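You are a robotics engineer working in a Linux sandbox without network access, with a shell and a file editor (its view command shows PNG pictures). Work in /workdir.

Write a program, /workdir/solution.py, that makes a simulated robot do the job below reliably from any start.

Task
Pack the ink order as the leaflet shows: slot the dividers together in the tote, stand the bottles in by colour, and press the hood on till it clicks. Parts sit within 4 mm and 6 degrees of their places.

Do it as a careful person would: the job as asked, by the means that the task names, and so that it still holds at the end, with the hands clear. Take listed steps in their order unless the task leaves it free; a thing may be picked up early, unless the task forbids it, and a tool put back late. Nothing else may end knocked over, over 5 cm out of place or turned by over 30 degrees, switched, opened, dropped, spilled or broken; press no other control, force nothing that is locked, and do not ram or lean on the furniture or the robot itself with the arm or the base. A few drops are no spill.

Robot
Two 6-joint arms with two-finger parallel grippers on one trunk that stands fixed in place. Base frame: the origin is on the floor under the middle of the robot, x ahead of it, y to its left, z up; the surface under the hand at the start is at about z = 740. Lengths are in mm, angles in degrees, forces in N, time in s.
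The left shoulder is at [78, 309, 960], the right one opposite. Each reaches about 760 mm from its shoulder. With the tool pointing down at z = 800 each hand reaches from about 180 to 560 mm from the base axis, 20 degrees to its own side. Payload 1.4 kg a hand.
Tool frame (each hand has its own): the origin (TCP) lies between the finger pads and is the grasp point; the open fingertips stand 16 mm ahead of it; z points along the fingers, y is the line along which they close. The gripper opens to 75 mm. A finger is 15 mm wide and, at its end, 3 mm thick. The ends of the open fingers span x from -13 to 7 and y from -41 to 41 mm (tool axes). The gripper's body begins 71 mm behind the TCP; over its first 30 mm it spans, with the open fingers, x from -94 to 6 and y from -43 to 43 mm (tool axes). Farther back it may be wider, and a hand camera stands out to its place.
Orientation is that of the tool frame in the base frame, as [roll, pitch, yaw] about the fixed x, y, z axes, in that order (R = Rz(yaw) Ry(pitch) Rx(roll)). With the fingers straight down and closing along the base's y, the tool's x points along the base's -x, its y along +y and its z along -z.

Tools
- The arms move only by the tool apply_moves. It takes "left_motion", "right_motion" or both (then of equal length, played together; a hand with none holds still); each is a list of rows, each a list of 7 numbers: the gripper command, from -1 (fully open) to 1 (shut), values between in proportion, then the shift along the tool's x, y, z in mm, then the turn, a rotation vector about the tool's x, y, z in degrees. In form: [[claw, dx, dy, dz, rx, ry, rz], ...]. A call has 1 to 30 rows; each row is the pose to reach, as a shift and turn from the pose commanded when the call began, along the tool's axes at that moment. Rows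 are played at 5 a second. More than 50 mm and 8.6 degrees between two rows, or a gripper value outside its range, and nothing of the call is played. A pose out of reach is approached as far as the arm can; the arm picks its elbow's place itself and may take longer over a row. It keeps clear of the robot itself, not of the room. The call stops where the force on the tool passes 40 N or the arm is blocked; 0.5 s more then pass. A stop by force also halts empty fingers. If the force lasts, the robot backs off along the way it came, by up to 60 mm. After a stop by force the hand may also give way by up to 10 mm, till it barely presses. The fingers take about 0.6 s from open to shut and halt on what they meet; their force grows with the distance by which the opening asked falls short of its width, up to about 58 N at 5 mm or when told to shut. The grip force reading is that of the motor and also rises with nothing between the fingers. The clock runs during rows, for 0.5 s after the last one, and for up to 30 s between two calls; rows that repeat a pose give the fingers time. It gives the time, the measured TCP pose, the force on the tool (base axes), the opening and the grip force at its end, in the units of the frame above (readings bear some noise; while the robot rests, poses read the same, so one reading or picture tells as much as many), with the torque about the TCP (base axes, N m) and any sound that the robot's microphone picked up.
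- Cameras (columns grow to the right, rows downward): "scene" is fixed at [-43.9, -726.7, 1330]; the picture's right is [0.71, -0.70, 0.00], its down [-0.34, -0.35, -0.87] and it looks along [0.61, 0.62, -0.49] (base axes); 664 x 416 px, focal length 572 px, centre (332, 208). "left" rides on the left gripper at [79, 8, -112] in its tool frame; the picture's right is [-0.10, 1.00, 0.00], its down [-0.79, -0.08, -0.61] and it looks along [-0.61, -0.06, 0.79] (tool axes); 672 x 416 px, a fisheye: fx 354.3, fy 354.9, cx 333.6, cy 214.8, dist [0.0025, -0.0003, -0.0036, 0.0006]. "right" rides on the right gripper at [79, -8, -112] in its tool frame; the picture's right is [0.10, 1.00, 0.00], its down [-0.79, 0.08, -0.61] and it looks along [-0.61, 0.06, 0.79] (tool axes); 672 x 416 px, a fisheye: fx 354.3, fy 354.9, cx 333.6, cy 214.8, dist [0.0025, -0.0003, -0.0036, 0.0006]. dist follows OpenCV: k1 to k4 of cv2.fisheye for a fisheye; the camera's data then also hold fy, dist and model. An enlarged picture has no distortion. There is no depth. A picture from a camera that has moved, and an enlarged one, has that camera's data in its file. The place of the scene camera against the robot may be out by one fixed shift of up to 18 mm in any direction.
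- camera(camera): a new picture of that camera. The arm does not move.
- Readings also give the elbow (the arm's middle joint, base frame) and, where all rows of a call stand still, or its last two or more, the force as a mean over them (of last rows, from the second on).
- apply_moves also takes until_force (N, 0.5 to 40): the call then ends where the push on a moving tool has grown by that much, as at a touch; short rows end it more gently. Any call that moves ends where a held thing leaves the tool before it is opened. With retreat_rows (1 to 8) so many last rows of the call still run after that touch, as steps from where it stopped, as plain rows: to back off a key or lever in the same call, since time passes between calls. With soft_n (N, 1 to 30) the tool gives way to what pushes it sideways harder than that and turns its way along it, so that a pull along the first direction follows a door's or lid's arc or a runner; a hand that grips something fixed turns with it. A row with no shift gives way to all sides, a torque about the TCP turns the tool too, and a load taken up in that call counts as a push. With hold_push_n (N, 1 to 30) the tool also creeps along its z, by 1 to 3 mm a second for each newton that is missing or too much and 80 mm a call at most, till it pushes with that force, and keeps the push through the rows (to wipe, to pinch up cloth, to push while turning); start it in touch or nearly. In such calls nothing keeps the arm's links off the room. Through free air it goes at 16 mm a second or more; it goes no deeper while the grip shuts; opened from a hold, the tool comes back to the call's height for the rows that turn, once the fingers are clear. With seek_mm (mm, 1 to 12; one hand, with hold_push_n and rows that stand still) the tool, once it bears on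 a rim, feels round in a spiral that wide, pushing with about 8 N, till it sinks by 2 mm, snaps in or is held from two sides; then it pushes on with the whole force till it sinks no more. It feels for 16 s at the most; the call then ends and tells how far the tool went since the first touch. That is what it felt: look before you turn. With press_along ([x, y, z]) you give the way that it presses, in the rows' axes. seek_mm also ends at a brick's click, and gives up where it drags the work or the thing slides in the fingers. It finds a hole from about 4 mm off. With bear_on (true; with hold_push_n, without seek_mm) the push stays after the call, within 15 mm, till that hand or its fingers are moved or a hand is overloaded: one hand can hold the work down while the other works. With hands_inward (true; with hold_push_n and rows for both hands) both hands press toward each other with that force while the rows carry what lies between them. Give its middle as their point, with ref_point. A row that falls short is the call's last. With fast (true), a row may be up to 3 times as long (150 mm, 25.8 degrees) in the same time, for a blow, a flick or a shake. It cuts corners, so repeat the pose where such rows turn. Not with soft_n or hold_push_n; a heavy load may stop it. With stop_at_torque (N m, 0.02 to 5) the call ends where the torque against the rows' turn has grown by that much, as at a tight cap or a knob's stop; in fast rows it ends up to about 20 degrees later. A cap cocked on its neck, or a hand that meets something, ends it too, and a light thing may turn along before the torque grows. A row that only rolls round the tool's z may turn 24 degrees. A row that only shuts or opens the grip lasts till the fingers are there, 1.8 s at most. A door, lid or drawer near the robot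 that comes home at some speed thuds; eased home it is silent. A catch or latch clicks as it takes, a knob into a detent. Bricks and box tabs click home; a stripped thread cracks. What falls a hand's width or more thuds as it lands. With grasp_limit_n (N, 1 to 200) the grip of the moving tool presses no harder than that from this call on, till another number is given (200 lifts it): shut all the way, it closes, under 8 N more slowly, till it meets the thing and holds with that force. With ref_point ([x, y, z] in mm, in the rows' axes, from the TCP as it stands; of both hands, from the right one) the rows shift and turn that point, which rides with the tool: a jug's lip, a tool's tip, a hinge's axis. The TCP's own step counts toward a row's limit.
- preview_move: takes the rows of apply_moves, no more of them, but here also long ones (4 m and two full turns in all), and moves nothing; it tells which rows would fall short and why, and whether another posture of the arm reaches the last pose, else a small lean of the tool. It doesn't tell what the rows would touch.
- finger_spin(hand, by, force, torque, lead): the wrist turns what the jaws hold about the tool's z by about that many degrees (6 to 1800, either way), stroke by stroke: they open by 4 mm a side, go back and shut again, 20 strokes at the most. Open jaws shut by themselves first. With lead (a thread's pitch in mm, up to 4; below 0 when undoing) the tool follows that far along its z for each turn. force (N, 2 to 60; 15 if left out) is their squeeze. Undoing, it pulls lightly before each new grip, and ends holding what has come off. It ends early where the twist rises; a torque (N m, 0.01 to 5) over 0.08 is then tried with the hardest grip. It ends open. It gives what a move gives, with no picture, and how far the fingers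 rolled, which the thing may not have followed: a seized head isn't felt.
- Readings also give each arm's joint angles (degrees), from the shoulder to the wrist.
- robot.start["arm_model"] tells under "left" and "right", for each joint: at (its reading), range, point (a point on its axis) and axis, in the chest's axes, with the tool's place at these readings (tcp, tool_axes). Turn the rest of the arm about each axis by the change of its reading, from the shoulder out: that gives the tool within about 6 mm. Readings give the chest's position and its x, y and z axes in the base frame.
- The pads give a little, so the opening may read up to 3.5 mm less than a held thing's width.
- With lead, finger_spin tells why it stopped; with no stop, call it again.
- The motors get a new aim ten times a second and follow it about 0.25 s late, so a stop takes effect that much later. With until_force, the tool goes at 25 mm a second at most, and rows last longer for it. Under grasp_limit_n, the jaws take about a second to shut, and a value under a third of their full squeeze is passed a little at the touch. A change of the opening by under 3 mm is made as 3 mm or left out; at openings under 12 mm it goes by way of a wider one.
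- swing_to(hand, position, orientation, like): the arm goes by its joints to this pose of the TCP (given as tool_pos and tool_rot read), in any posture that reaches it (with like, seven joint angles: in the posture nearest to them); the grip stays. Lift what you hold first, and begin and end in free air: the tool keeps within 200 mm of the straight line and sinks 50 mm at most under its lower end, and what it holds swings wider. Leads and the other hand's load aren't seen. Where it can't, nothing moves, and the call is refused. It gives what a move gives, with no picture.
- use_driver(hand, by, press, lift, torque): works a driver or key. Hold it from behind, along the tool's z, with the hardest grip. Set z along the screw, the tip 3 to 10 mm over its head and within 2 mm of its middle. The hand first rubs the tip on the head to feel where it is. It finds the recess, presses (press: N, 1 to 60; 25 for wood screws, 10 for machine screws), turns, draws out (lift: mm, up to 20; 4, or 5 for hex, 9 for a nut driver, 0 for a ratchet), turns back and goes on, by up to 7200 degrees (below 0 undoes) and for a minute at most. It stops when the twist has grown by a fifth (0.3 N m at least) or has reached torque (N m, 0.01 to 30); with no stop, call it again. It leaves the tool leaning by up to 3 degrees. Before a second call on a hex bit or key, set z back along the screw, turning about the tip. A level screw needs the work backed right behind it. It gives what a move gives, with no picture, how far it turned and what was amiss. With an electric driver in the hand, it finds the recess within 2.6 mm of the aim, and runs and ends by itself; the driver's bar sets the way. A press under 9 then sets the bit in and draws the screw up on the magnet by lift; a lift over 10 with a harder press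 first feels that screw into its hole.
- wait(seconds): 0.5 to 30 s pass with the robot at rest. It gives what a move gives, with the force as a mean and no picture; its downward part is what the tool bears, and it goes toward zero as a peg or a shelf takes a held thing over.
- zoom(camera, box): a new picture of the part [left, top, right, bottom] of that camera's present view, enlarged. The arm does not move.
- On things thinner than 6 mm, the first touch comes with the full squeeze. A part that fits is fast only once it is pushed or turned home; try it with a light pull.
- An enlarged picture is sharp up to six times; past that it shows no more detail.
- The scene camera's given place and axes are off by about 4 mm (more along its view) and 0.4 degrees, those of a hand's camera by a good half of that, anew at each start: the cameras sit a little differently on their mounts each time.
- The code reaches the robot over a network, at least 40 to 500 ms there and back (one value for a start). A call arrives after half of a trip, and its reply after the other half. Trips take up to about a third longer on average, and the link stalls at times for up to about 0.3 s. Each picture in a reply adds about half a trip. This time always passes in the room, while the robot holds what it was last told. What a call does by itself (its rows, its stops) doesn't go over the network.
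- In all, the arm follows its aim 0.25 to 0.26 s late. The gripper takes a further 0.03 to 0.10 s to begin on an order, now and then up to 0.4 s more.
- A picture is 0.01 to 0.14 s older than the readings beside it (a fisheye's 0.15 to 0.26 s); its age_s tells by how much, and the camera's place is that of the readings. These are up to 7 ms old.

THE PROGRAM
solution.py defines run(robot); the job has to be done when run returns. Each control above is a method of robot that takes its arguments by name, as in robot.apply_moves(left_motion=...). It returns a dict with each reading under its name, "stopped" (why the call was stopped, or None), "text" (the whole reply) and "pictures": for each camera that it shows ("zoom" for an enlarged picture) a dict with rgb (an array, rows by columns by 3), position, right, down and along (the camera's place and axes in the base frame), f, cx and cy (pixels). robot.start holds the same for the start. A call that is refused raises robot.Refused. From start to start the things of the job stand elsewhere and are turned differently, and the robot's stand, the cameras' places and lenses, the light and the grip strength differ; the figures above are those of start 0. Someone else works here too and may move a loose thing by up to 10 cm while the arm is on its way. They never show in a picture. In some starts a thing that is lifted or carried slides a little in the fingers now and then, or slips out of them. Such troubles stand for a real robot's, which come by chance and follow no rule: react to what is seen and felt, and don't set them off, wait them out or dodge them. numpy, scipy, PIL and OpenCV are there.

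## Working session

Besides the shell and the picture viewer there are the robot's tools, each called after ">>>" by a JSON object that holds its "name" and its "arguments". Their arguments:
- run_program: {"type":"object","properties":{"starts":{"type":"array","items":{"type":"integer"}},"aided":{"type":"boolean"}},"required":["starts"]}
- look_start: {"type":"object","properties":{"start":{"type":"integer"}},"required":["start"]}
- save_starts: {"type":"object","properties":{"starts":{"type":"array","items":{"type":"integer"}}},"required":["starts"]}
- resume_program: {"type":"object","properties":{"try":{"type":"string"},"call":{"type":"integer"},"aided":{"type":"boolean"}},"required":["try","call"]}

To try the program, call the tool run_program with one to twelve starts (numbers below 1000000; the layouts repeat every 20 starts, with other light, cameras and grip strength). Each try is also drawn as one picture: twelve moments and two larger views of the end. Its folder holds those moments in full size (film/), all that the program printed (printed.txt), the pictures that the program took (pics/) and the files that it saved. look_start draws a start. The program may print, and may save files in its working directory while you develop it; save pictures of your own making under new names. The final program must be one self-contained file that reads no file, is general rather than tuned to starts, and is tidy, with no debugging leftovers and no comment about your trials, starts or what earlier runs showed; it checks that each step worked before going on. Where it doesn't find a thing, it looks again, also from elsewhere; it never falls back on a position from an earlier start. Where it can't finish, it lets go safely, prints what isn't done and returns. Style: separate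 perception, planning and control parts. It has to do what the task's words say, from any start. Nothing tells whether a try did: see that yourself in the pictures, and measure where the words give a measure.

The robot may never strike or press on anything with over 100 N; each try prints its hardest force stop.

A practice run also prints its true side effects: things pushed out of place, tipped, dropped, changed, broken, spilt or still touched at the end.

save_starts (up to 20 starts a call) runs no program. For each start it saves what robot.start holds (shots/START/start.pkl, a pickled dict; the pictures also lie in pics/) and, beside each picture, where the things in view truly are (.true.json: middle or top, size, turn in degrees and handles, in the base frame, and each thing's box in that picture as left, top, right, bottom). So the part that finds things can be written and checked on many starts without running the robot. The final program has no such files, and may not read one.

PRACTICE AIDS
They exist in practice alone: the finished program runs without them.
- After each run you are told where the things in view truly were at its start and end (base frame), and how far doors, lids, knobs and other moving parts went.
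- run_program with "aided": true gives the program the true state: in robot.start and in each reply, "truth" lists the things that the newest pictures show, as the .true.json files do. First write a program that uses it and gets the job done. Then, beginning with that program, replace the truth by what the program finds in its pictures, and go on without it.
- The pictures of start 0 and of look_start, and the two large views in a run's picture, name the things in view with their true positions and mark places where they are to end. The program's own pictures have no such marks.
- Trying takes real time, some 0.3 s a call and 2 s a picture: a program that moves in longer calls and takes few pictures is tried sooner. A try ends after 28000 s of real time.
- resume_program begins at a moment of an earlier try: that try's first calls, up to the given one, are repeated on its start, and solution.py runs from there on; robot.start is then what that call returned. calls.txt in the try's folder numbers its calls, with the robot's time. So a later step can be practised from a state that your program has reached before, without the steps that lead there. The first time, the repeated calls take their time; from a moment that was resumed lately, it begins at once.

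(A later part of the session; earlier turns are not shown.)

View /workdir/tmp/m0.png

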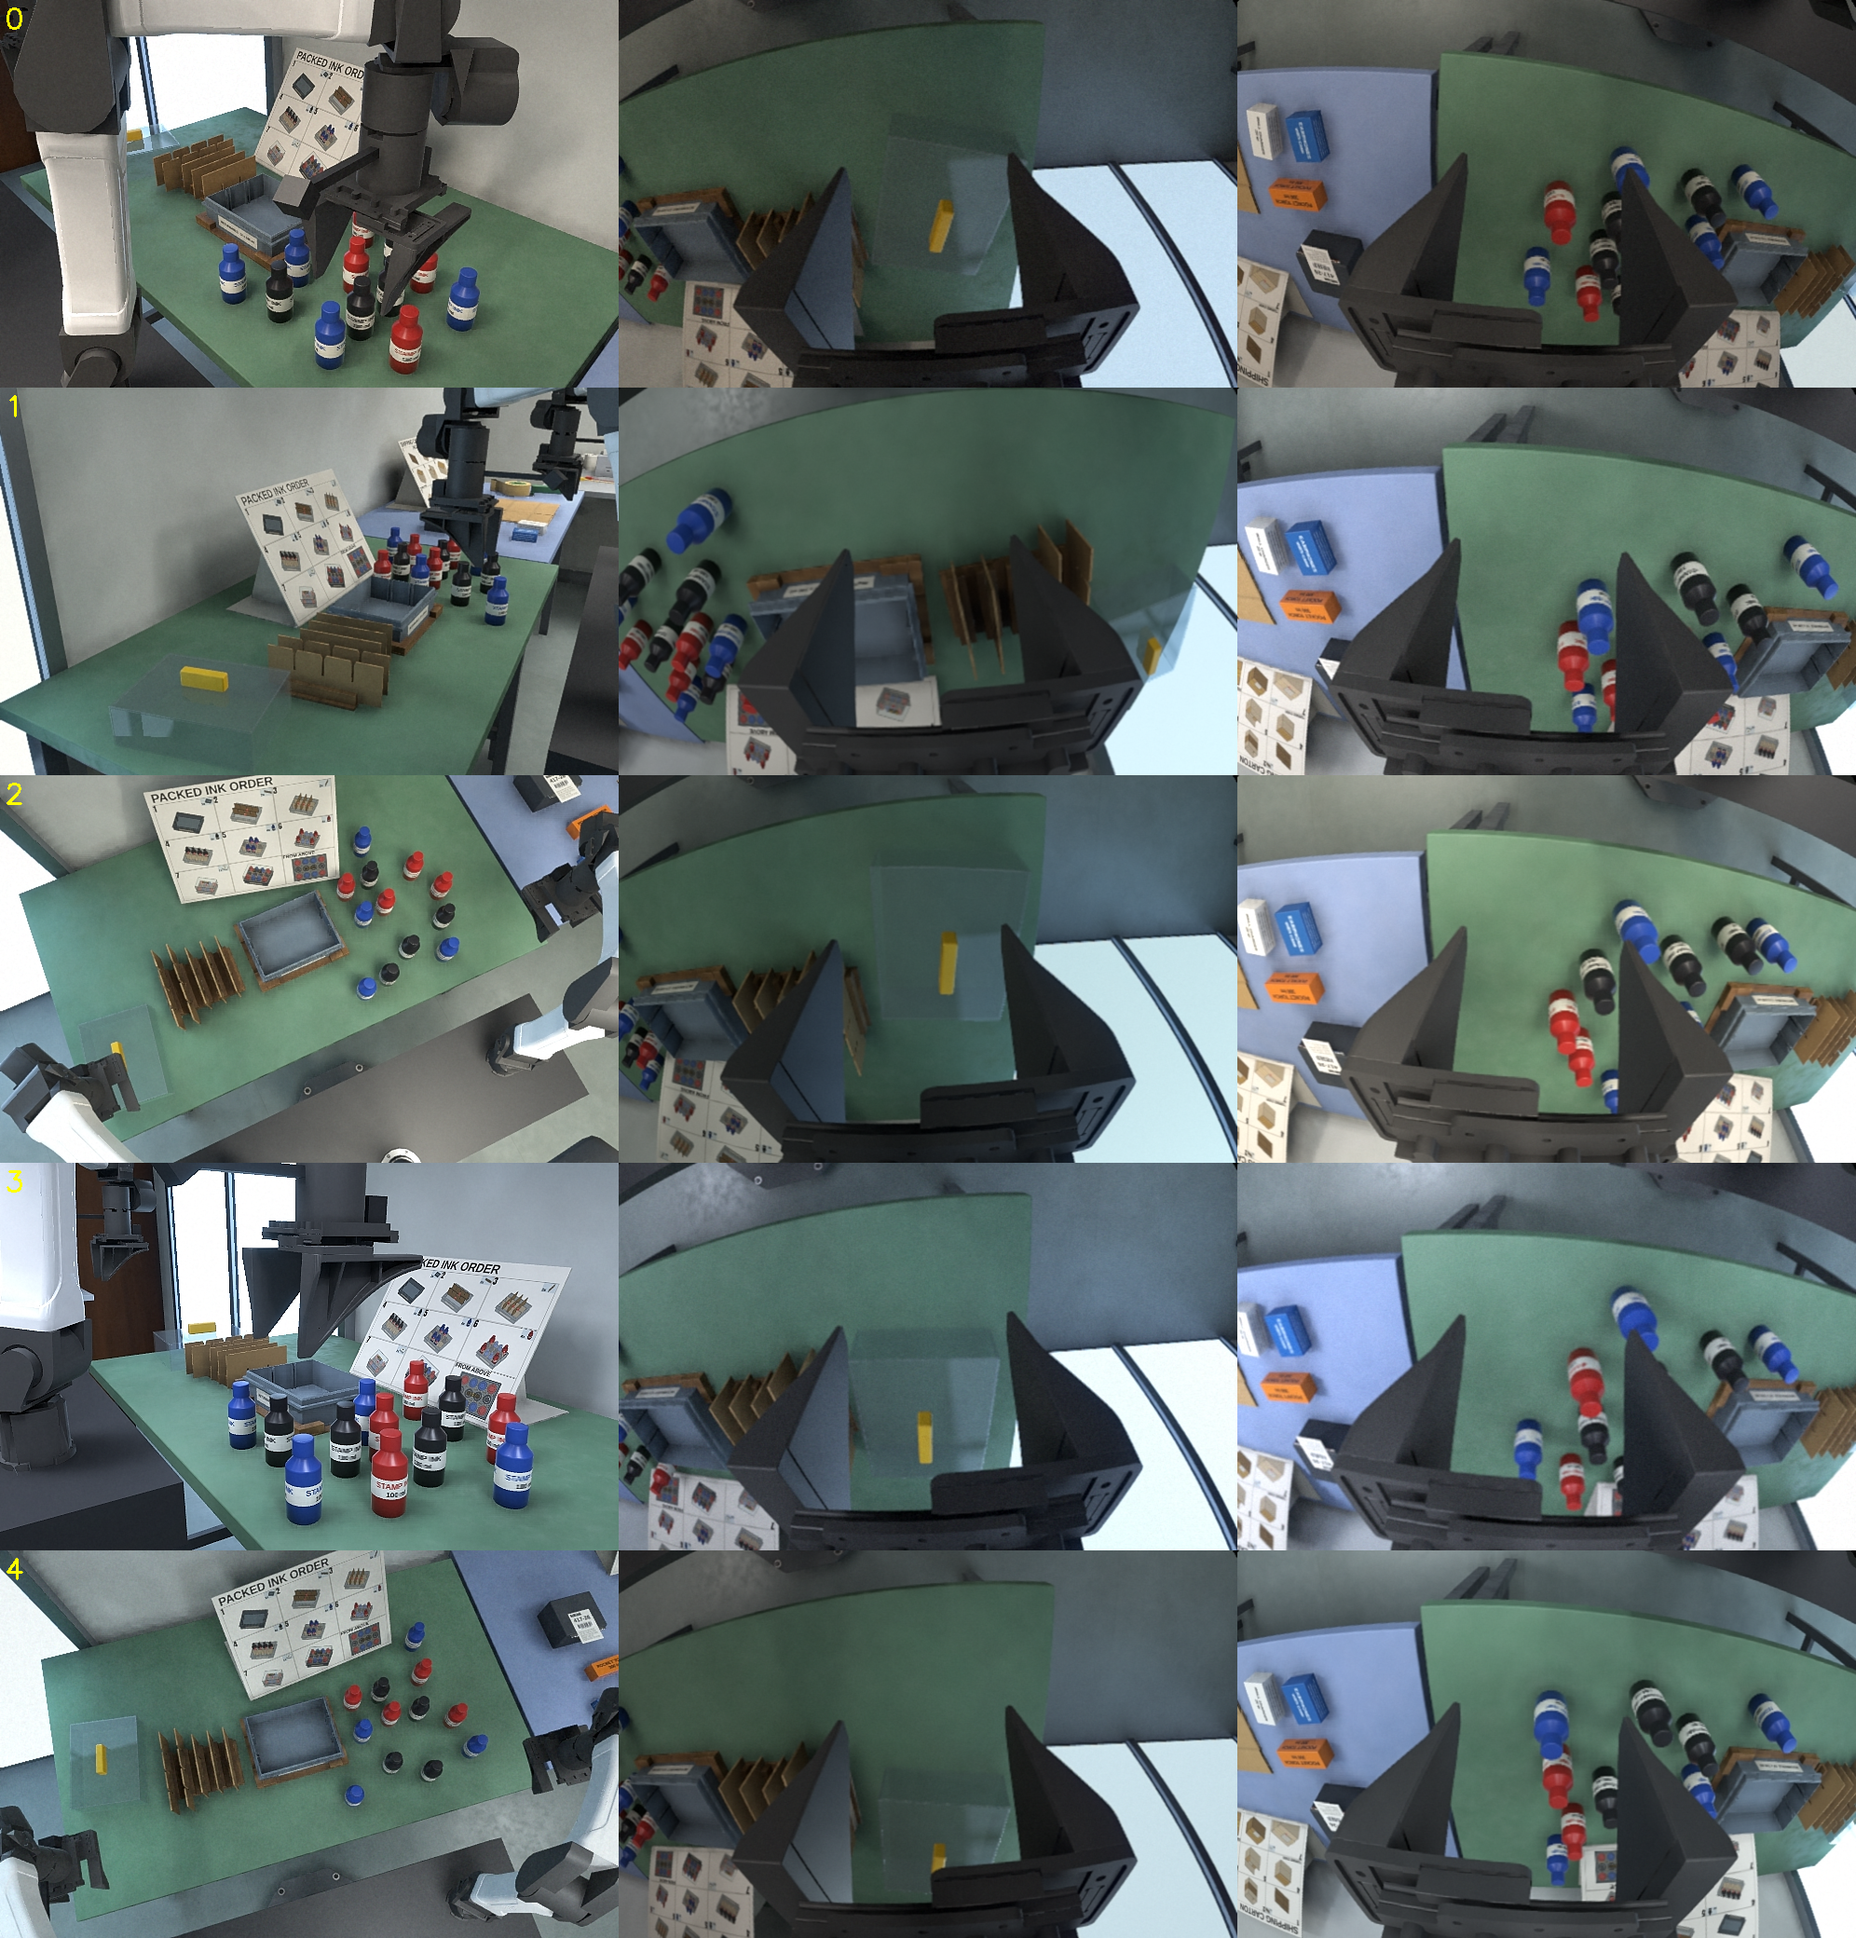

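View /workdir/tmp/m1.png

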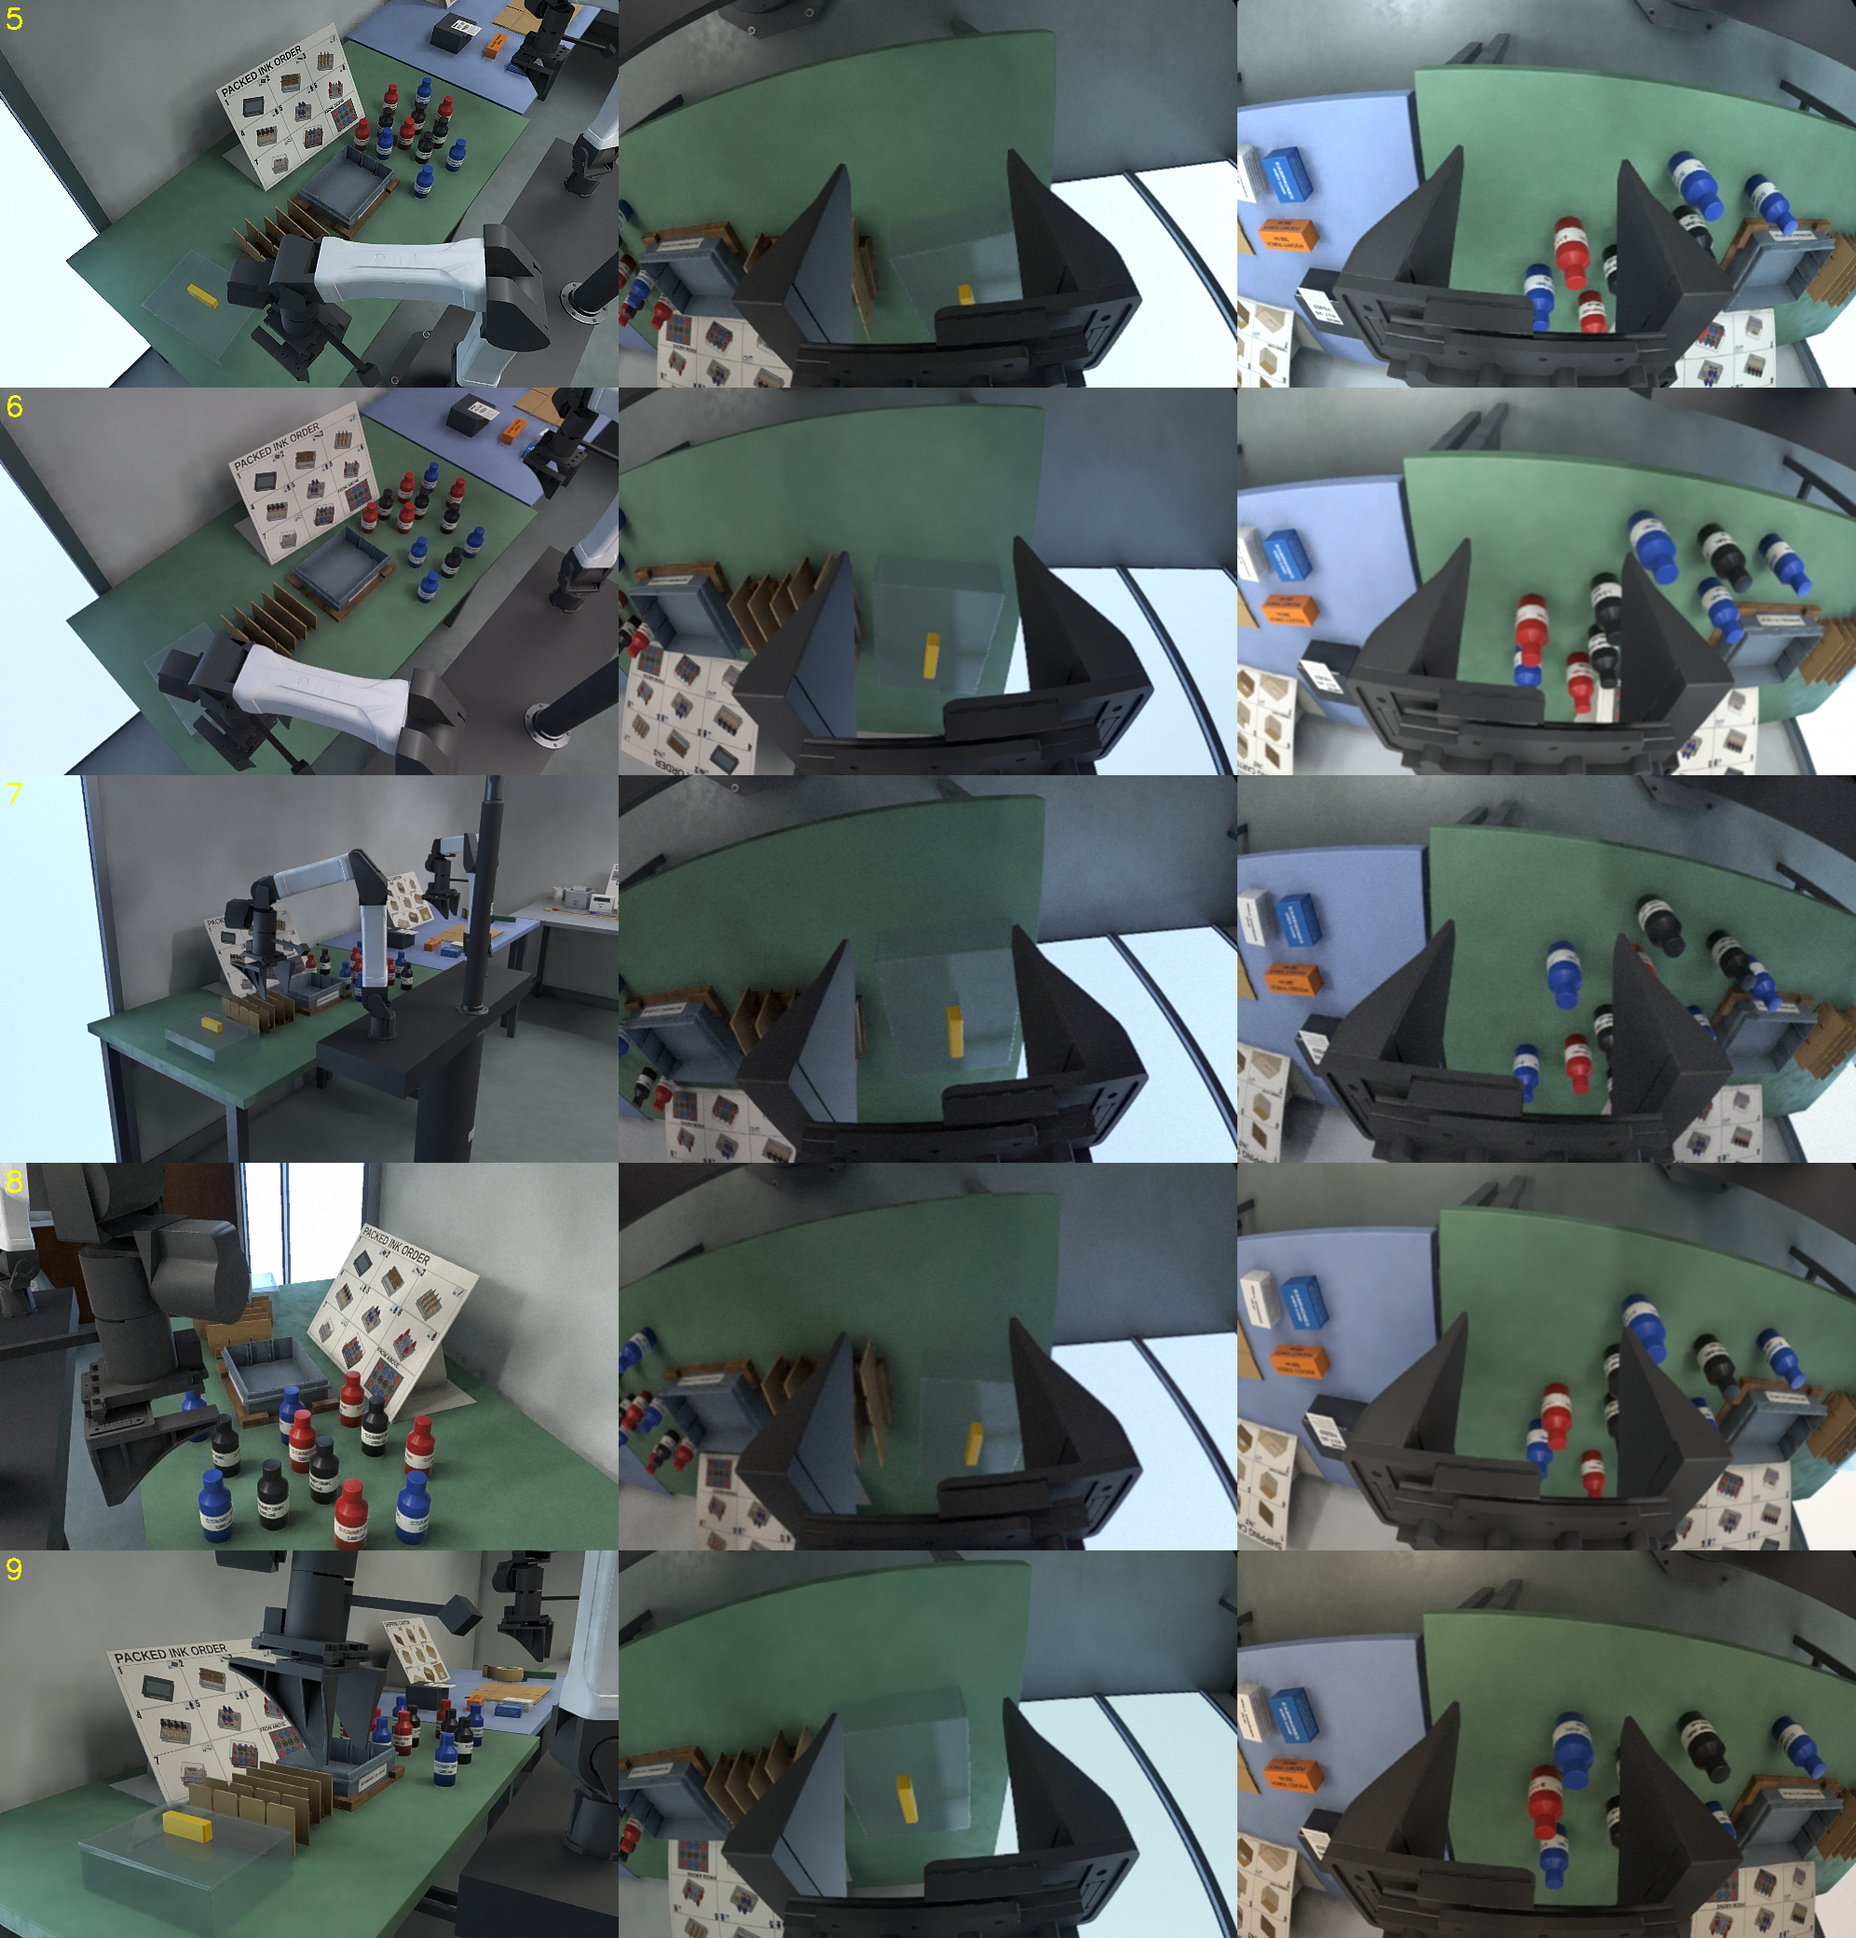

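```bash
cd /workdir; cat > tmp/tr.py <<'E'
import json,glob
for s in range(20):
    T={}
    for c in ('scene','left','right'):
        for t in json.load(open(f'shots/{s}/pics/000_{c}.true.json'))['things']:
            T[(t['name'],tuple(t['centre']))]=t
    print(s,[(k[0][0],k[1][:2],t['yaw']) for k,t in T.items() if 'div' in k[0]][::4], {t['foot_top_z'][0] for t in T.values()})
    print('    ',' '.join(f"{k[0][:3]}({k[1][0]:.0f},{k[1][1]:.0f})" for k,t in T.items() if 'div' not in k[0]))
E
python3 tmp/tr.py
cat > solution.py <<'E'
import numpy as np
def run(robot):
    print(robot.start.get('truth'))
    for b in ([150,0,370,140],[290,80,372,131],[240,110,390,230],[150,160,280,280],[70,240,200,360]):
        r=robot.zoom(camera='scene',box=b)
        print(r['text'], {k:(v if k!='rgb' else v.shape) for k,v in r['pictures']['zoom'].items()})
E
```

```text
0 [('s', (563.0, 147.0), 1.0), ('l', (561.0, 299.0), 1.0)] {746.0, 740.0}
     red(515,-264) blu(353,-134) blu(366,-344) red(631,-183) bla(378,-223) bla(515,-338) bla(440,-338) bla(619,-271) red(436,-426) blu(570,-437) blu(459,-178)
1 [('s', (526.0, 156.0), 7.0), ('l', (507.0, 307.0), 7.0)] {746.0, 740.0}
     red(511,-264) blu(328,-131) blu(435,-421) red(613,-183) bla(421,-195) bla(515,-343) bla(380,-303) bla(594,-266) red(512,-438) blu(666,-398) blu(521,-197)
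2 [('s', (525.0, 161.0), -2.0), ('l', (529.0, 313.0), -2.0)] {746.0, 740.0}
     red(515,-264) blu(335,-121) blu(341,-345) red(594,-191) bla(344,-187) bla(385,-263) bla(420,-379) bla(598,-260) red(495,-414) blu(691,-286) blu(508,-200)
3 [('s', (522.0, 120.0), 3.0), ('l', (514.0, 272.0), 3.0)] {746.0, 740.0}
     red(504,-312) blu(357,-145) blu(326,-376) red(669,-205) bla(376,-230) bla(515,-393) bla(436,-310) bla(652,-305) red(421,-420) blu(562,-489) blu(528,-242)
4 [('s', (524.0, 104.0), -2.0), ('l', (530.0, 256.0), -2.0)] {746.0, 740.0}
     red(526,-315) blu(352,-162) blu(387,-488) red(594,-235) bla(404,-278) bla(519,-389) bla(358,-362) bla(594,-310) red(476,-472) blu(715,-448) blu(501,-232)
5 [('s', (538.0, 155.0), -7.0), ('l', (557.0, 306.0), -7.0)] {746.0, 740.0}
     red(508,-263) blu(378,-137) blu(356,-277) red(607,-180) bla(439,-248) bla(515,-338) bla(435,-328) bla(579,-262) red(466,-416) blu(559,-452) blu(536,-191)
6 [('s', (539.0, 118.0), 2.0), ('l', (535.0, 270.0), 2.0)] {746.0, 740.0}
     red(513,-312) blu(328,-159) blu(323,-370) red(590,-240) bla(328,-270) bla(515,-389) bla(420,-401) bla(590,-314) red(464,-499) blu(559,-501) blu(414,-235)
7 [('s', (521.0, 166.0), -11.0), ('l', (550.0, 315.0), -11.0)] {746.0, 740.0}
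     red(503,-264) blu(394,-119) blu(413,-426) red(673,-186) bla(360,-194) bla(518,-337) bla(328,-321) bla(671,-275) red(405,-326) blu(625,-456) blu(506,-181)
8 [('s', (510.0, 169.0), -5.0), ('l', (524.0, 321.0), -5.0)] {746.0, 740.0}
     red(509,-262) blu(362,-120) blu(351,-355) red(634,-176) bla(392,-230) bla(515,-338) bla(430,-361) bla(635,-265) red(514,-436) blu(598,-450) blu(516,-190)
9 [('s', (529.0, 154.0), 1.0), ('l', (527.0, 306.0), 1.0)] {746.0, 740.0}
     red(504,-264) blu(352,-117) blu(384,-433) red(596,-185) bla(366,-276) bla(514,-342) bla(420,-349) bla(646,-262) red(467,-457) blu(581,-434) blu(519,-178)
10 [('s', (520.0, 162.0), 9.0), ('l', (497.0, 312.0), 9.0)] {746.0, 740.0}
     red(521,-267) blu(370,-162) blu(363,-354) red(642,-196) bla(344,-240) bla(518,-333) bla(439,-325) bla(681,-283) red(493,-454) blu(646,-435) blu(546,-182)
11 [('s', (544.0, 114.0), 4.0), ('l', (534.0, 266.0), 4.0)] {746.0, 740.0}
     red(515,-314) blu(359,-119) blu(325,-336) red(599,-237) bla(332,-221) bla(516,-380) bla(429,-351) bla(607,-306) red(500,-504) blu(625,-500) blu(504,-243)
12 [('s', (535.0, 112.0), 6.0), ('l', (520.0, 263.0), 6.0)] {746.0, 740.0}
     red(518,-310) blu(378,-132) blu(318,-396) red(646,-223) bla(389,-280) bla(515,-388) bla(433,-400) bla(605,-313) red(468,-494) blu(673,-386) blu(574,-237)
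13 [('s', (546.0, 70.0), -2.0), ('l', (551.0, 222.0), -2.0)] {746.0, 740.0}
     red(509,-367) blu(324,-192) blu(444,-515) red(600,-281) bla(408,-339) bla(515,-438) bla(384,-425) bla(620,-353) red(515,-532) blu(664,-544) blu(487,-296)
14 [('s', (469.0, 214.0), 4.0), ('l', (458.0, 366.0), 4.0)] {746.0, 740.0}
     red(500,-212) blu(382,-143) blu(346,-314) red(589,-140) bla(370,-219) bla(519,-282) bla(424,-305) bla(590,-214) red(522,-381) blu(706,-340) blu(477,-136)
15 [('s', (520.0, 152.0), 1.0), ('l', (519.0, 304.0), 1.0)] {746.0, 740.0}
     red(512,-263) blu(370,-182) blu(385,-426) red(651,-188) bla(361,-260) bla(434,-263) bla(481,-339) bla(600,-265) red(489,-445) blu(695,-414) blu(508,-192)
16 [('s', (532.0, 160.0), -6.0), ('l', (548.0, 311.0), -6.0)] {746.0, 740.0}
     red(508,-267) blu(361,-132) blu(360,-293) red(590,-190) bla(408,-219) bla(515,-338) bla(439,-338) bla(579,-262) red(500,-431) blu(584,-452) blu(494,-199)
17 [('s', (531.0, 155.0), 1.0), ('l', (527.0, 307.0), 1.0)] {746.0, 740.0}
     red(499,-265) blu(349,-167) blu(403,-442) red(622,-192) bla(338,-259) bla(515,-338) bla(424,-210) bla(614,-261) red(503,-438) blu(693,-352) blu(498,-186)
18 [('s', (549.0, 160.0), 7.0), ('l', (530.0, 311.0), 7.0)] {746.0, 740.0}
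     red(523,-260) blu(423,-174) blu(380,-427) red(632,-188) bla(363,-268) bla(515,-336) bla(405,-346) bla(600,-259) red(470,-451) blu(662,-438) blu(502,-183)
19 [('s', (531.0, 111.0), 6.0), ('l', (516.0, 263.0), 6.0)] {746.0, 740.0}
     red(554,-312) blu(366,-166) blu(466,-479) red(641,-236) bla(389,-252) bla(457,-299) bla(463,-402) bla(714,-319) red(567,-481) blu(715,-481) blu(526,-244)
```

>>> {"name": "run_program", "arguments": {"starts": [2], "aided": true}}

```text
start 2: the program ran to its end; ended at 3 s after 5 calls; force stops 0; side effects: none; picture: runs/003_start2/film.png
truly, at the start (base frame, mm): short divider middle [525.0, 161.0, 782.0], turned -2.0 degrees; short divider middle [526.0, 199.0, 782.0], turned -2.0 degrees; short divider middle [527.0, 237.0, 782.0], turned -2.0 degrees; long divider middle [528.0, 275.0, 782.0], turned -2.0 degrees; long divider middle [529.0, 313.0, 782.0], turned -2.0 degrees; red ink bottle middle [515.0, -264.0, 791.0], turned -90.0 degrees; blue ink bottle middle [335.0, -121.0, 791.0], turned -94.0 degrees; blue ink bottle middle [341.0, -345.0, 791.0], turned -48.0 degrees; red ink bottle middle [594.0, -191.0, 791.0], turned -17.0 degrees; black ink bottle middle [344.0, -187.0, 791.0], turned -13.0 degrees; black ink bottle middle [385.0, -263.0, 791.0], turned 24.0 degrees; black ink bottle middle [420.0, -379.0, 791.0], turned 40.0 degrees; black ink bottle middle [598.0, -260.0, 791.0], turned 83.0 degrees; red ink bottle middle [495.0, -414.0, 791.0], turned 110.0 degrees; blue ink bottle middle [691.0, -286.0, 791.0], turned 92.0 degrees; blue ink bottle middle [508.0, -200.0, 791.0], turned 111.0 degrees
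truly, at the end (base frame, mm): short divider middle [525.0, 161.0, 782.0], turned -2.0 degrees; short divider middle [526.0, 199.0, 782.0], turned -2.0 degrees; short divider middle [527.0, 237.0, 782.0], turned -2.0 degrees; long divider middle [528.0, 275.0, 782.0], turned -2.0 degrees; long divider middle [529.0, 313.0, 782.0], turned -2.0 degrees; red ink bottle middle [515.0, -264.0, 791.0], turned -90.0 degrees; blue ink bottle middle [335.0, -121.0, 791.0], turned -94.0 degrees; blue ink bottle middle [341.0, -345.0, 791.0], turned -48.0 degrees; red ink bottle middle [594.0, -191.0, 791.0], turned -17.0 degrees; black ink bottle middle [344.0, -187.0, 791.0], turned -13.0 degrees; black ink bottle middle [385.0, -263.0, 791.0], turned 24.0 degrees; black ink bottle middle [420.0, -379.0, 791.0], turned 40.0 degrees; black ink bottle middle [598.0, -260.0, 791.0], turned 83.0 degrees; red ink bottle middle [495.0, -414.0, 791.0], turned 110.0 degrees; blue ink bottle middle [691.0, -286.0, 791.0], turned 92.0 degrees; blue ink bottle middle [508.0, -200.0, 791.0], turned 111.0 degrees
 -187.0, 791.0], 'size': [43.0, 43.0, 102.0], 'yaw': -13.0, 'tilt': 0, 'foot_top_z': [740.0, 842.0]}, {'name': 'black ink bottle', 'centre': [385.0, -263.0, 791.0], 'size': [43.0, 43.0, 102.0], 'yaw': 24.0, 'tilt': 0, 'foot_top_z': [740.0, 842.0]}, {'name': 'black ink bottle', 'centre': [420.0, -379.0, 791.0], 'size': [43.0, 43.0, 102.0], 'yaw': 40.0, 'tilt': 0, 'foot_top_z': [740.0, 842.0]}, {'name': 'black ink bottle', 'centre': [598.0, -260.0, 791.0], 'size': [43.0, 43.0, 102.0], 'yaw': 83.0, 'tilt': 0, 'foot_top_z': [740.0, 842.0]}, {'name': 'red ink bottle', 'centre': [495.0, -414.0, 791.0], 'size': [43.0, 43.0, 102.0], 'yaw': 110.0, 'tilt': 0, 'foot_top_z': [740.0, 842.0]},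 {'name': 'blue ink bottle', 'centre': [691.0, -286.0, 791.0], 'size': [43.0, 43.0, 102.0], 'yaw': 92.0, 'tilt': 0, 'foot_top_z': [740.0, 842.0]}, {'name': 'blue ink bottle', 'centre': [508.0, -200.0, 791.0], 'size': [43.0, 43.0, 102.0], 'yaw': 111.0, 'tilt': 0, 'foot_top_z': [740.0, 842.0]}]
2.97 times; it has an f, cx and cy of its own {'position': array([ 170. ,  103.7, 1894.4]), 'right': array([-0.4194, -0.9078,  0.    ]), 'down': array([-0.8766,  0.405 , -0.2599]), 'along': array([ 0.2359, -0.109 , -0.9656]), 'f': 1521.8, 'cx': 545.9, 'cy': 618.1, 'age_s': 0.038, 'rgb': (416, 664, 3)}
8.10 times; it has an f, cx and cy of its own {'position': array([ 170. ,  103.7, 1894.4]), 'right': array([-0.4194, -0.9078,  0.    ]), 'down': array([-0.8766,  0.405 , -0.2599]), 'along': array([ 0.2359, -0.109 , -0.9656]), 'f': 4147.2, 'cx': 340.1, 'cy': 1038.0, 'age_s': 0.041, 'rgb': (416, 664, 3)}
3.47 times; it has an f, cx and cy of its own {'position': array([ 170. ,  103.7, 1894.4]), 'right': array([-0.4194, -0.9078,  0.    ]), 'down': array([-0.8766,  0.405 , -0.2599]), 'along': array([ 0.2359, -0.109 , -0.9656]), 'f': 1775.5, 'cx': 390.9, 'cy': 339.7, 'age_s': 0.044, 'rgb': (416, 664, 3)}
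3.47 times; it has an f, cx and cy of its own {'position': array([ 170. ,  103.7, 1894.4]), 'right': array([-0.4194, -0.9078,  0.    ]), 'down': array([-0.8766,  0.405 , -0.2599]), 'along': array([ 0.2359, -0.109 , -0.9656]), 'f': 1775.5, 'cx': 737.6, 'cy': 166.4, 'age_s': 0.037, 'rgb': (416, 664, 3)}
3.47 times; it has an f, cx and cy of its own {'position': array([ 170. ,  103.7, 1894.4]), 'right': array([-0.4194, -0.9078,  0.    ]), 'down': array([-0.8766,  0.405 , -0.2599]), 'along': array([ 0.2359, -0.109 , -0.9656]), 'f': 1775.5, 'cx': 1014.9, 'cy': -110.9, 'age_s': 0.029, 'rgb': (416, 664, 3)}
```

```bash
cd /workdir; ls -R runs/003_start2; cat runs/003_start2/calls.txt; python3 -c "
import cv2,glob,numpy as np
f=sorted(glob.glob('runs/003_start2/pics/*zoom*.png'));print(f)
im=[cv2.imread(x) for x in f]
cv2.imwrite('tmp/a.png',cv2.resize(im[0],None,fx=2,fy=2,interpolation=cv2.INTER_CUBIC))
cv2.imwrite('tmp/b.png',np.vstack([np.hstack(im[1:3]),np.hstack(im[3:5])]))
"
```

```text
runs/003_start2:
calls.txt
film
film.png
pics
printed.txt
solution.py

runs/003_start2/film:
00_0s.png
01_0s.png
02_0s.png
03_0s.png
04_0s.png
05_0s.png
06_3s.png
07_3s.png
08_3s.png
09_3s.png
10_3s.png
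11_3s.png

runs/003_start2/pics:
000_left.json
000_left.png
000_right.json
000_right.png
000_scene.json
000_scene.png
001_zoom.json
001_zoom.png
002_zoom.json
002_zoom.png
003_zoom.json
003_zoom.png
004_zoom.json
004_zoom.png
005_zoom.json
005_zoom.png
1 0.2 s zoom
2 0.8 s zoom
3 1.4 s zoom
4 1.9 s zoom
5 2.5 s zoom
['runs/003_start2/pics/001_zoom.png', 'runs/003_start2/pics/002_zoom.png', 'runs/003_start2/pics/003_zoom.png', 'runs/003_start2/pics/004_zoom.png', 'runs/003_start2/pics/005_zoom.png']
```

View /workdir/tmp/a.png

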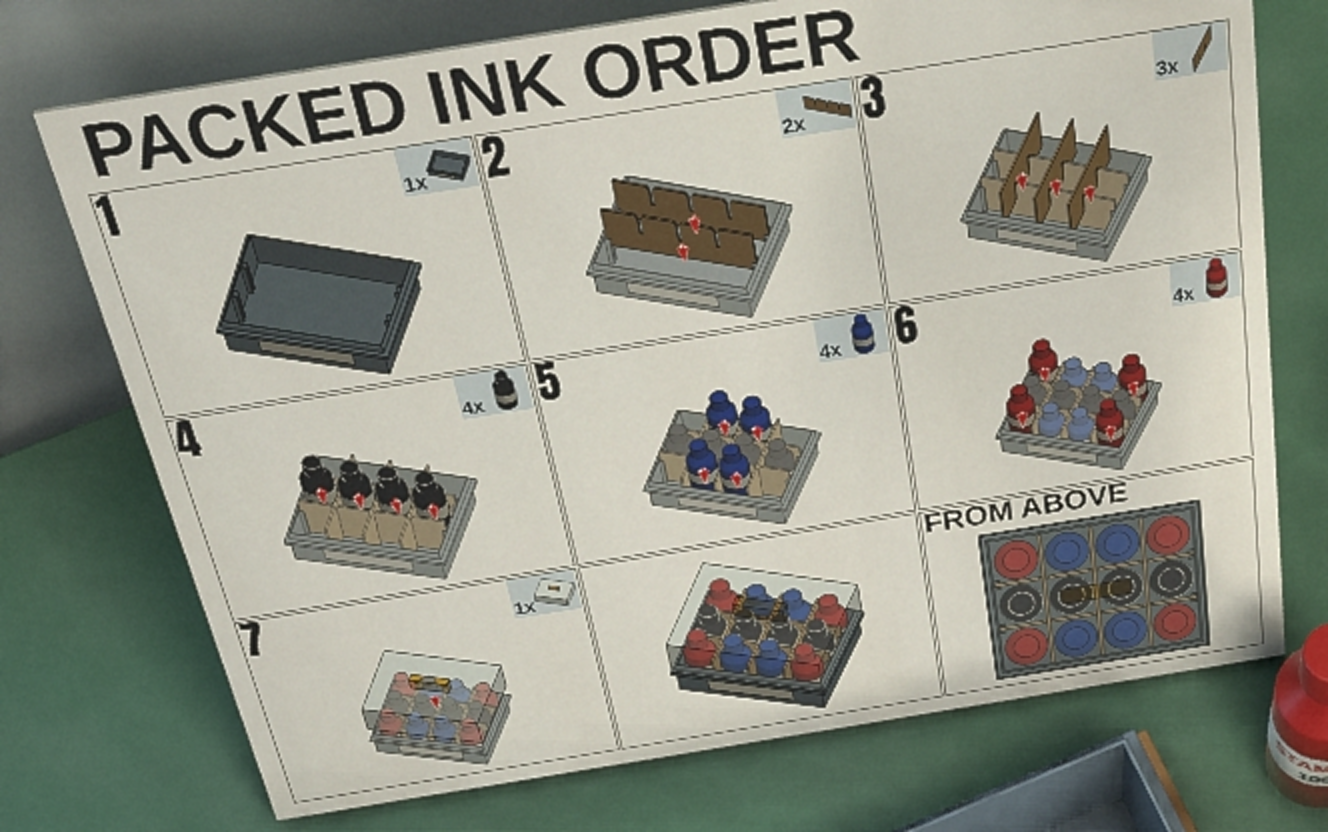

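View /workdir/tmp/b.png

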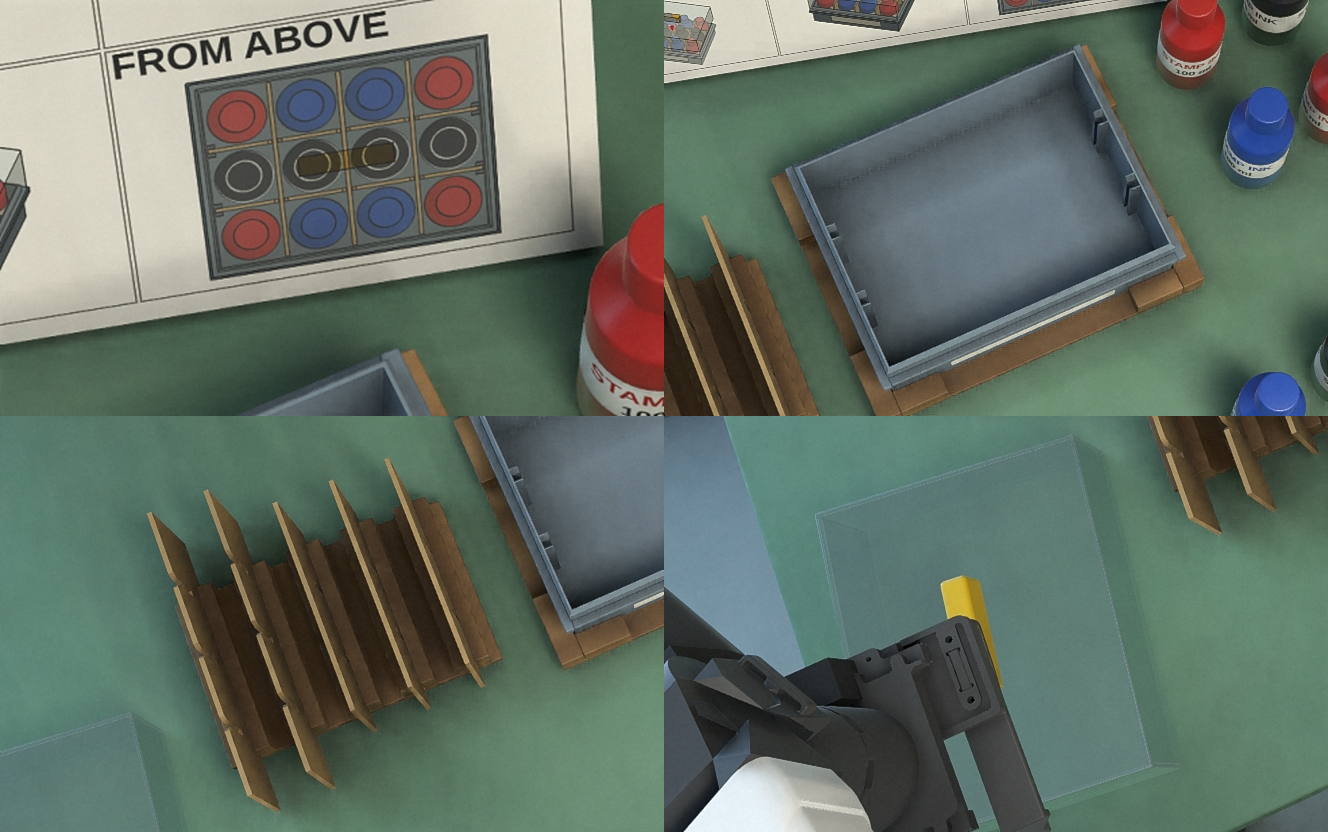

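View /workdir/runs/003_start2/film.png

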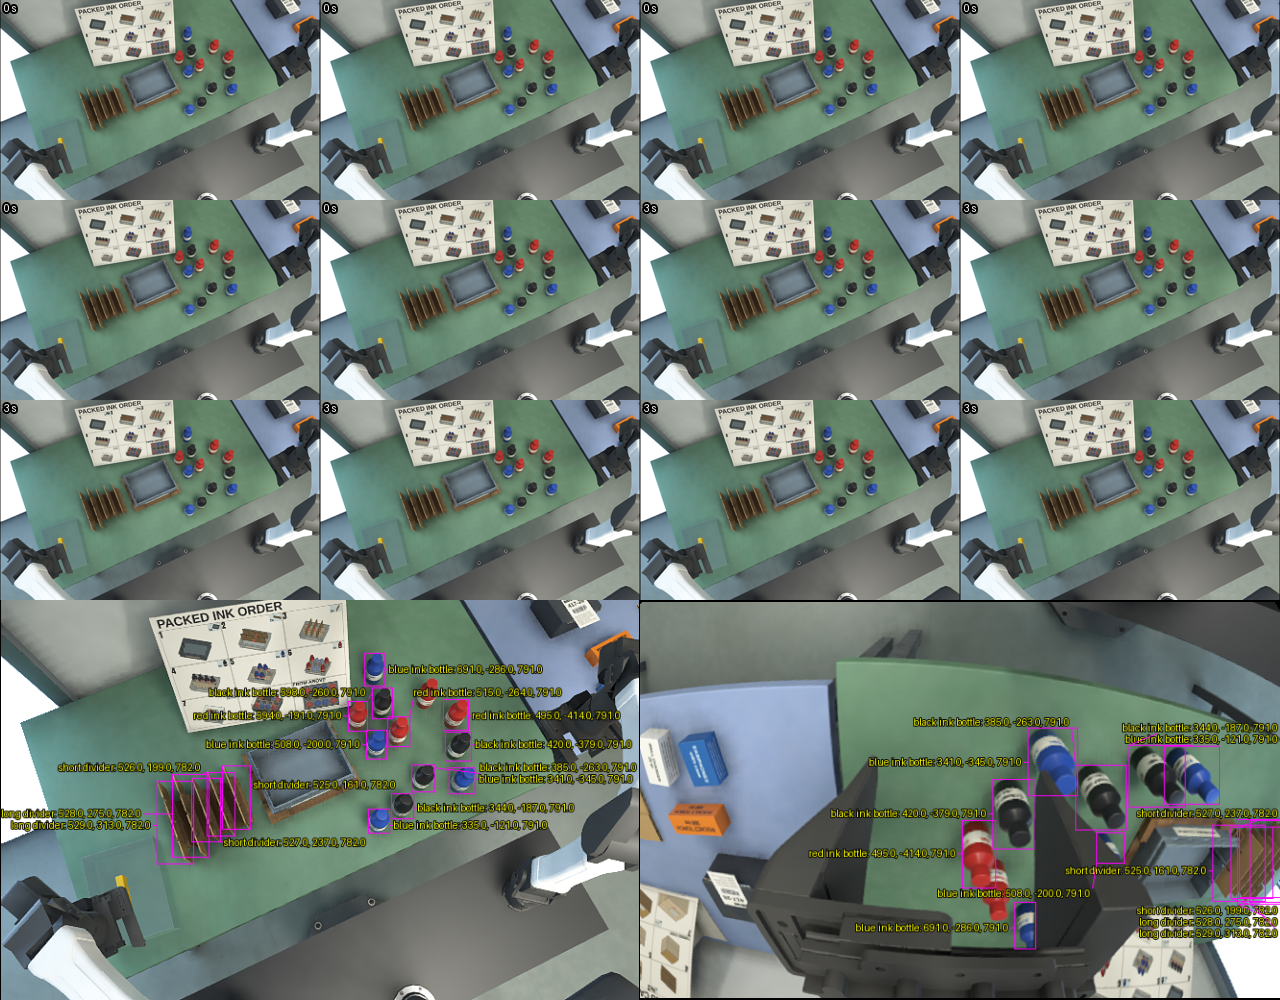

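```bash
cd /workdir; mkdir -p dev; cat > dev/kin.py <<'E'
import numpy as np
from scipy.spatial.transform import Rotation as Rot
def T_(R=None,p=None):
    T=np.eye(4)
    if R is not None: T[:3,:3]=R
    if p is not None: T[:3,3]=p
    return T
def rv(v): return Rot.from_rotvec(v,degrees=True).as_matrix()
def inv(T): return T_(T[:3,:3].T,-T[:3,:3].T@T[:3,3])
def tool_R(heading,tilt):
    return rv([0,0,heading])@rv([0,-tilt,0])@np.diag([-1.,1,-1])
class Kin:
    def __init__(s,start,side):
        m=start['arm_model'][side]; k=[0,1,3,4,5,6]
        s.at=np.array(m['at'])[k]; s.rng=np.array(m['range'])[k]
        s.pt=np.array(m['point'])[k]+np.array(start['chest position']); a=np.array(m['axis'])[k]; s.ax=a/np.linalg.norm(a,axis=1)[:,None]
        u,_,v=np.linalg.svd(np.array(m['tool_axes']).T)
        s.T0=T_(u@v,np.array(m['tcp'])+np.array(start['chest position']))
    def fk(s,q,jac=False):
        T=np.eye(4); P=[];A=[]
        for i in range(6):
            P.append(T[:3,:3]@s.pt[i]+T[:3,3]);A.append(T[:3,:3]@s.ax[i])
            R=rv(s.ax[i]*(q[i]-s.at[i])); T=T@T_(R,s.pt[i]-R@s.pt[i])
        T=T@s.T0
        if not jac: return T
        P=np.array(P);A=np.array(A)
        return T,np.vstack([np.cross(A,T[:3,3]-P).T*np.pi/180,A.T])
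    def ik(s,G,q=None):
        q=np.array(s.at if q is None else q,float)
        W=np.array([1,1,1,4,4,4.])
        for it in range(60):
            T,J=s.fk(q,True)
            e=np.r_[G[:3,3]-T[:3,3],Rot.from_matrix(G[:3,:3]@T[:3,:3].T).as_rotvec(degrees=True)]*W
            if np.linalg.norm(e)<0.05: break
            J=J*W[:,None]
            d=np.linalg.solve(J.T@J+0.05*np.eye(6),J.T@e); d*=min(1,15/np.abs(d).max())
            q=np.clip(q+d,s.rng[:,0],s.rng[:,1])
        return q,np.linalg.norm(e)
E
cat > tmp/k.py <<'E'
import sys,pickle;sys.path.insert(0,'dev')
from kin import *
np.set_printoptions(precision=0,suppress=True,linewidth=150)
st=pickle.load(open('shots/0/start.pkl','rb'))
for side in ('left','right'):
    K=Kin(st,side)
    print(side)
    pts=[(530,-20,820),(555,-70,820),(530,290,815),(530,150,815),(450,500,830)] if side=='left' else [(530,-20,835),(580,55,835),(580,55,910),(715,-481,832),(715,-320,832),(330,-130,832)]
    for p in pts:
        print(p)
        for h in range(-180,180,15):
            ok=[]
            for t in range(-45,61,5):
                q,e=K.ik(T_(tool_R(h,t),p))
                if e<0.2 and q[2]>15: ok.append(t)
            if ok: print('   ',h,ok[0],ok[-1],end=';')
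        print()
E
time python3 tmp/k.py
```

```text
left
(530, -20, 820)
    -150 -45 -20;    -105 50 60;    -90 30 60;    -75 25 60;    -60 25 60;    -45 25 60;    -30 25 60;    -15 25 60;    0 25 60;    15 30 60;    30 40 60;    75 -45 -40;    90 -45 -15;
(555, -70, 820)
    -90 50 60;    -75 40 60;    -60 35 60;    -45 35 60;    -30 35 60;    -15 35 60;    0 40 60;    15 50 60;
(530, 290, 815)
    -120 -45 10;    -105 -45 35;    -90 -45 60;    -75 -25 60;    -60 -10 60;    -45 -5 60;    -30 0 60;    -15 0 60;    0 0 60;    15 0 60;    30 -5 60;    45 -5 60;    60 -10 60;    75 -25 60;    90 -45 55;    105 -45 35;    120 -45 0;
(530, 150, 815)
    -135 -45 10;    -120 -45 30;    -105 -35 55;    -90 -10 60;    -75 0 60;    -60 0 60;    -45 5 60;    -30 5 60;    -15 5 60;    0 5 60;    15 5 60;    30 0 60;    45 -5 60;    60 -15 60;    75 -45 45;    90 -45 25;    105 -45 -5;
(450, 500, 830)
    -90 -45 15;    -75 -45 40;    -60 -45 60;    -45 -30 60;    -30 -20 60;    -15 -10 60;    0 -10 60;    15 -5 60;    30 -5 60;    45 -10 60;    60 -10 60;    75 -15 60;    90 -20 60;    105 -40 60;    120 -45 55;    135 -45 30;    150 -45 0;
right
(530, -20, 835)
    -90 -45 -5;    -75 -45 -20;    -45 45 60;    -30 25 60;    -15 20 60;    0 20 60;    15 20 60;    30 20 60;    45 20 60;    60 20 60;    75 20 60;    90 25 60;    105 40 60;    135 -45 -25;    150 -45 -5;
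(580, 55, 835)
    -15 50 60;    0 45 60;    15 40 60;    30 40 60;    45 40 60;    60 40 60;    75 45 60;    90 60 60;
(580, 55, 910)
    -15 60 60;    0 50 60;    15 45 60;    30 40 60;    45 45 60;    60 45 60;    75 50 60;
(715, -481, 832)
    -45 55 60;    -30 50 60;    -15 50 60;    0 50 60;    15 55 60;
(715, -320, 832)
    -45 55 60;    -30 50 60;    -15 45 60;    0 45 60;    15 45 60;    30 50 60;    45 60 60;
(330, -130, 832)
    -90 -45 5;    -75 -45 30;    -60 -45 45;    -45 -45 60;    -30 -45 60;    -15 -40 60;    0 -35 60;    15 -30 60;    30 -30 60;    45 -30 60;    60 -30 60;    75 -40 60;    90 -45 60;    105 -45 60;    120 -45 50;    135 -45 35;    150 -45 10;    165 -45 -25;
real	0m57.008s
user	0m56.263s
sys	0m0.114s
```

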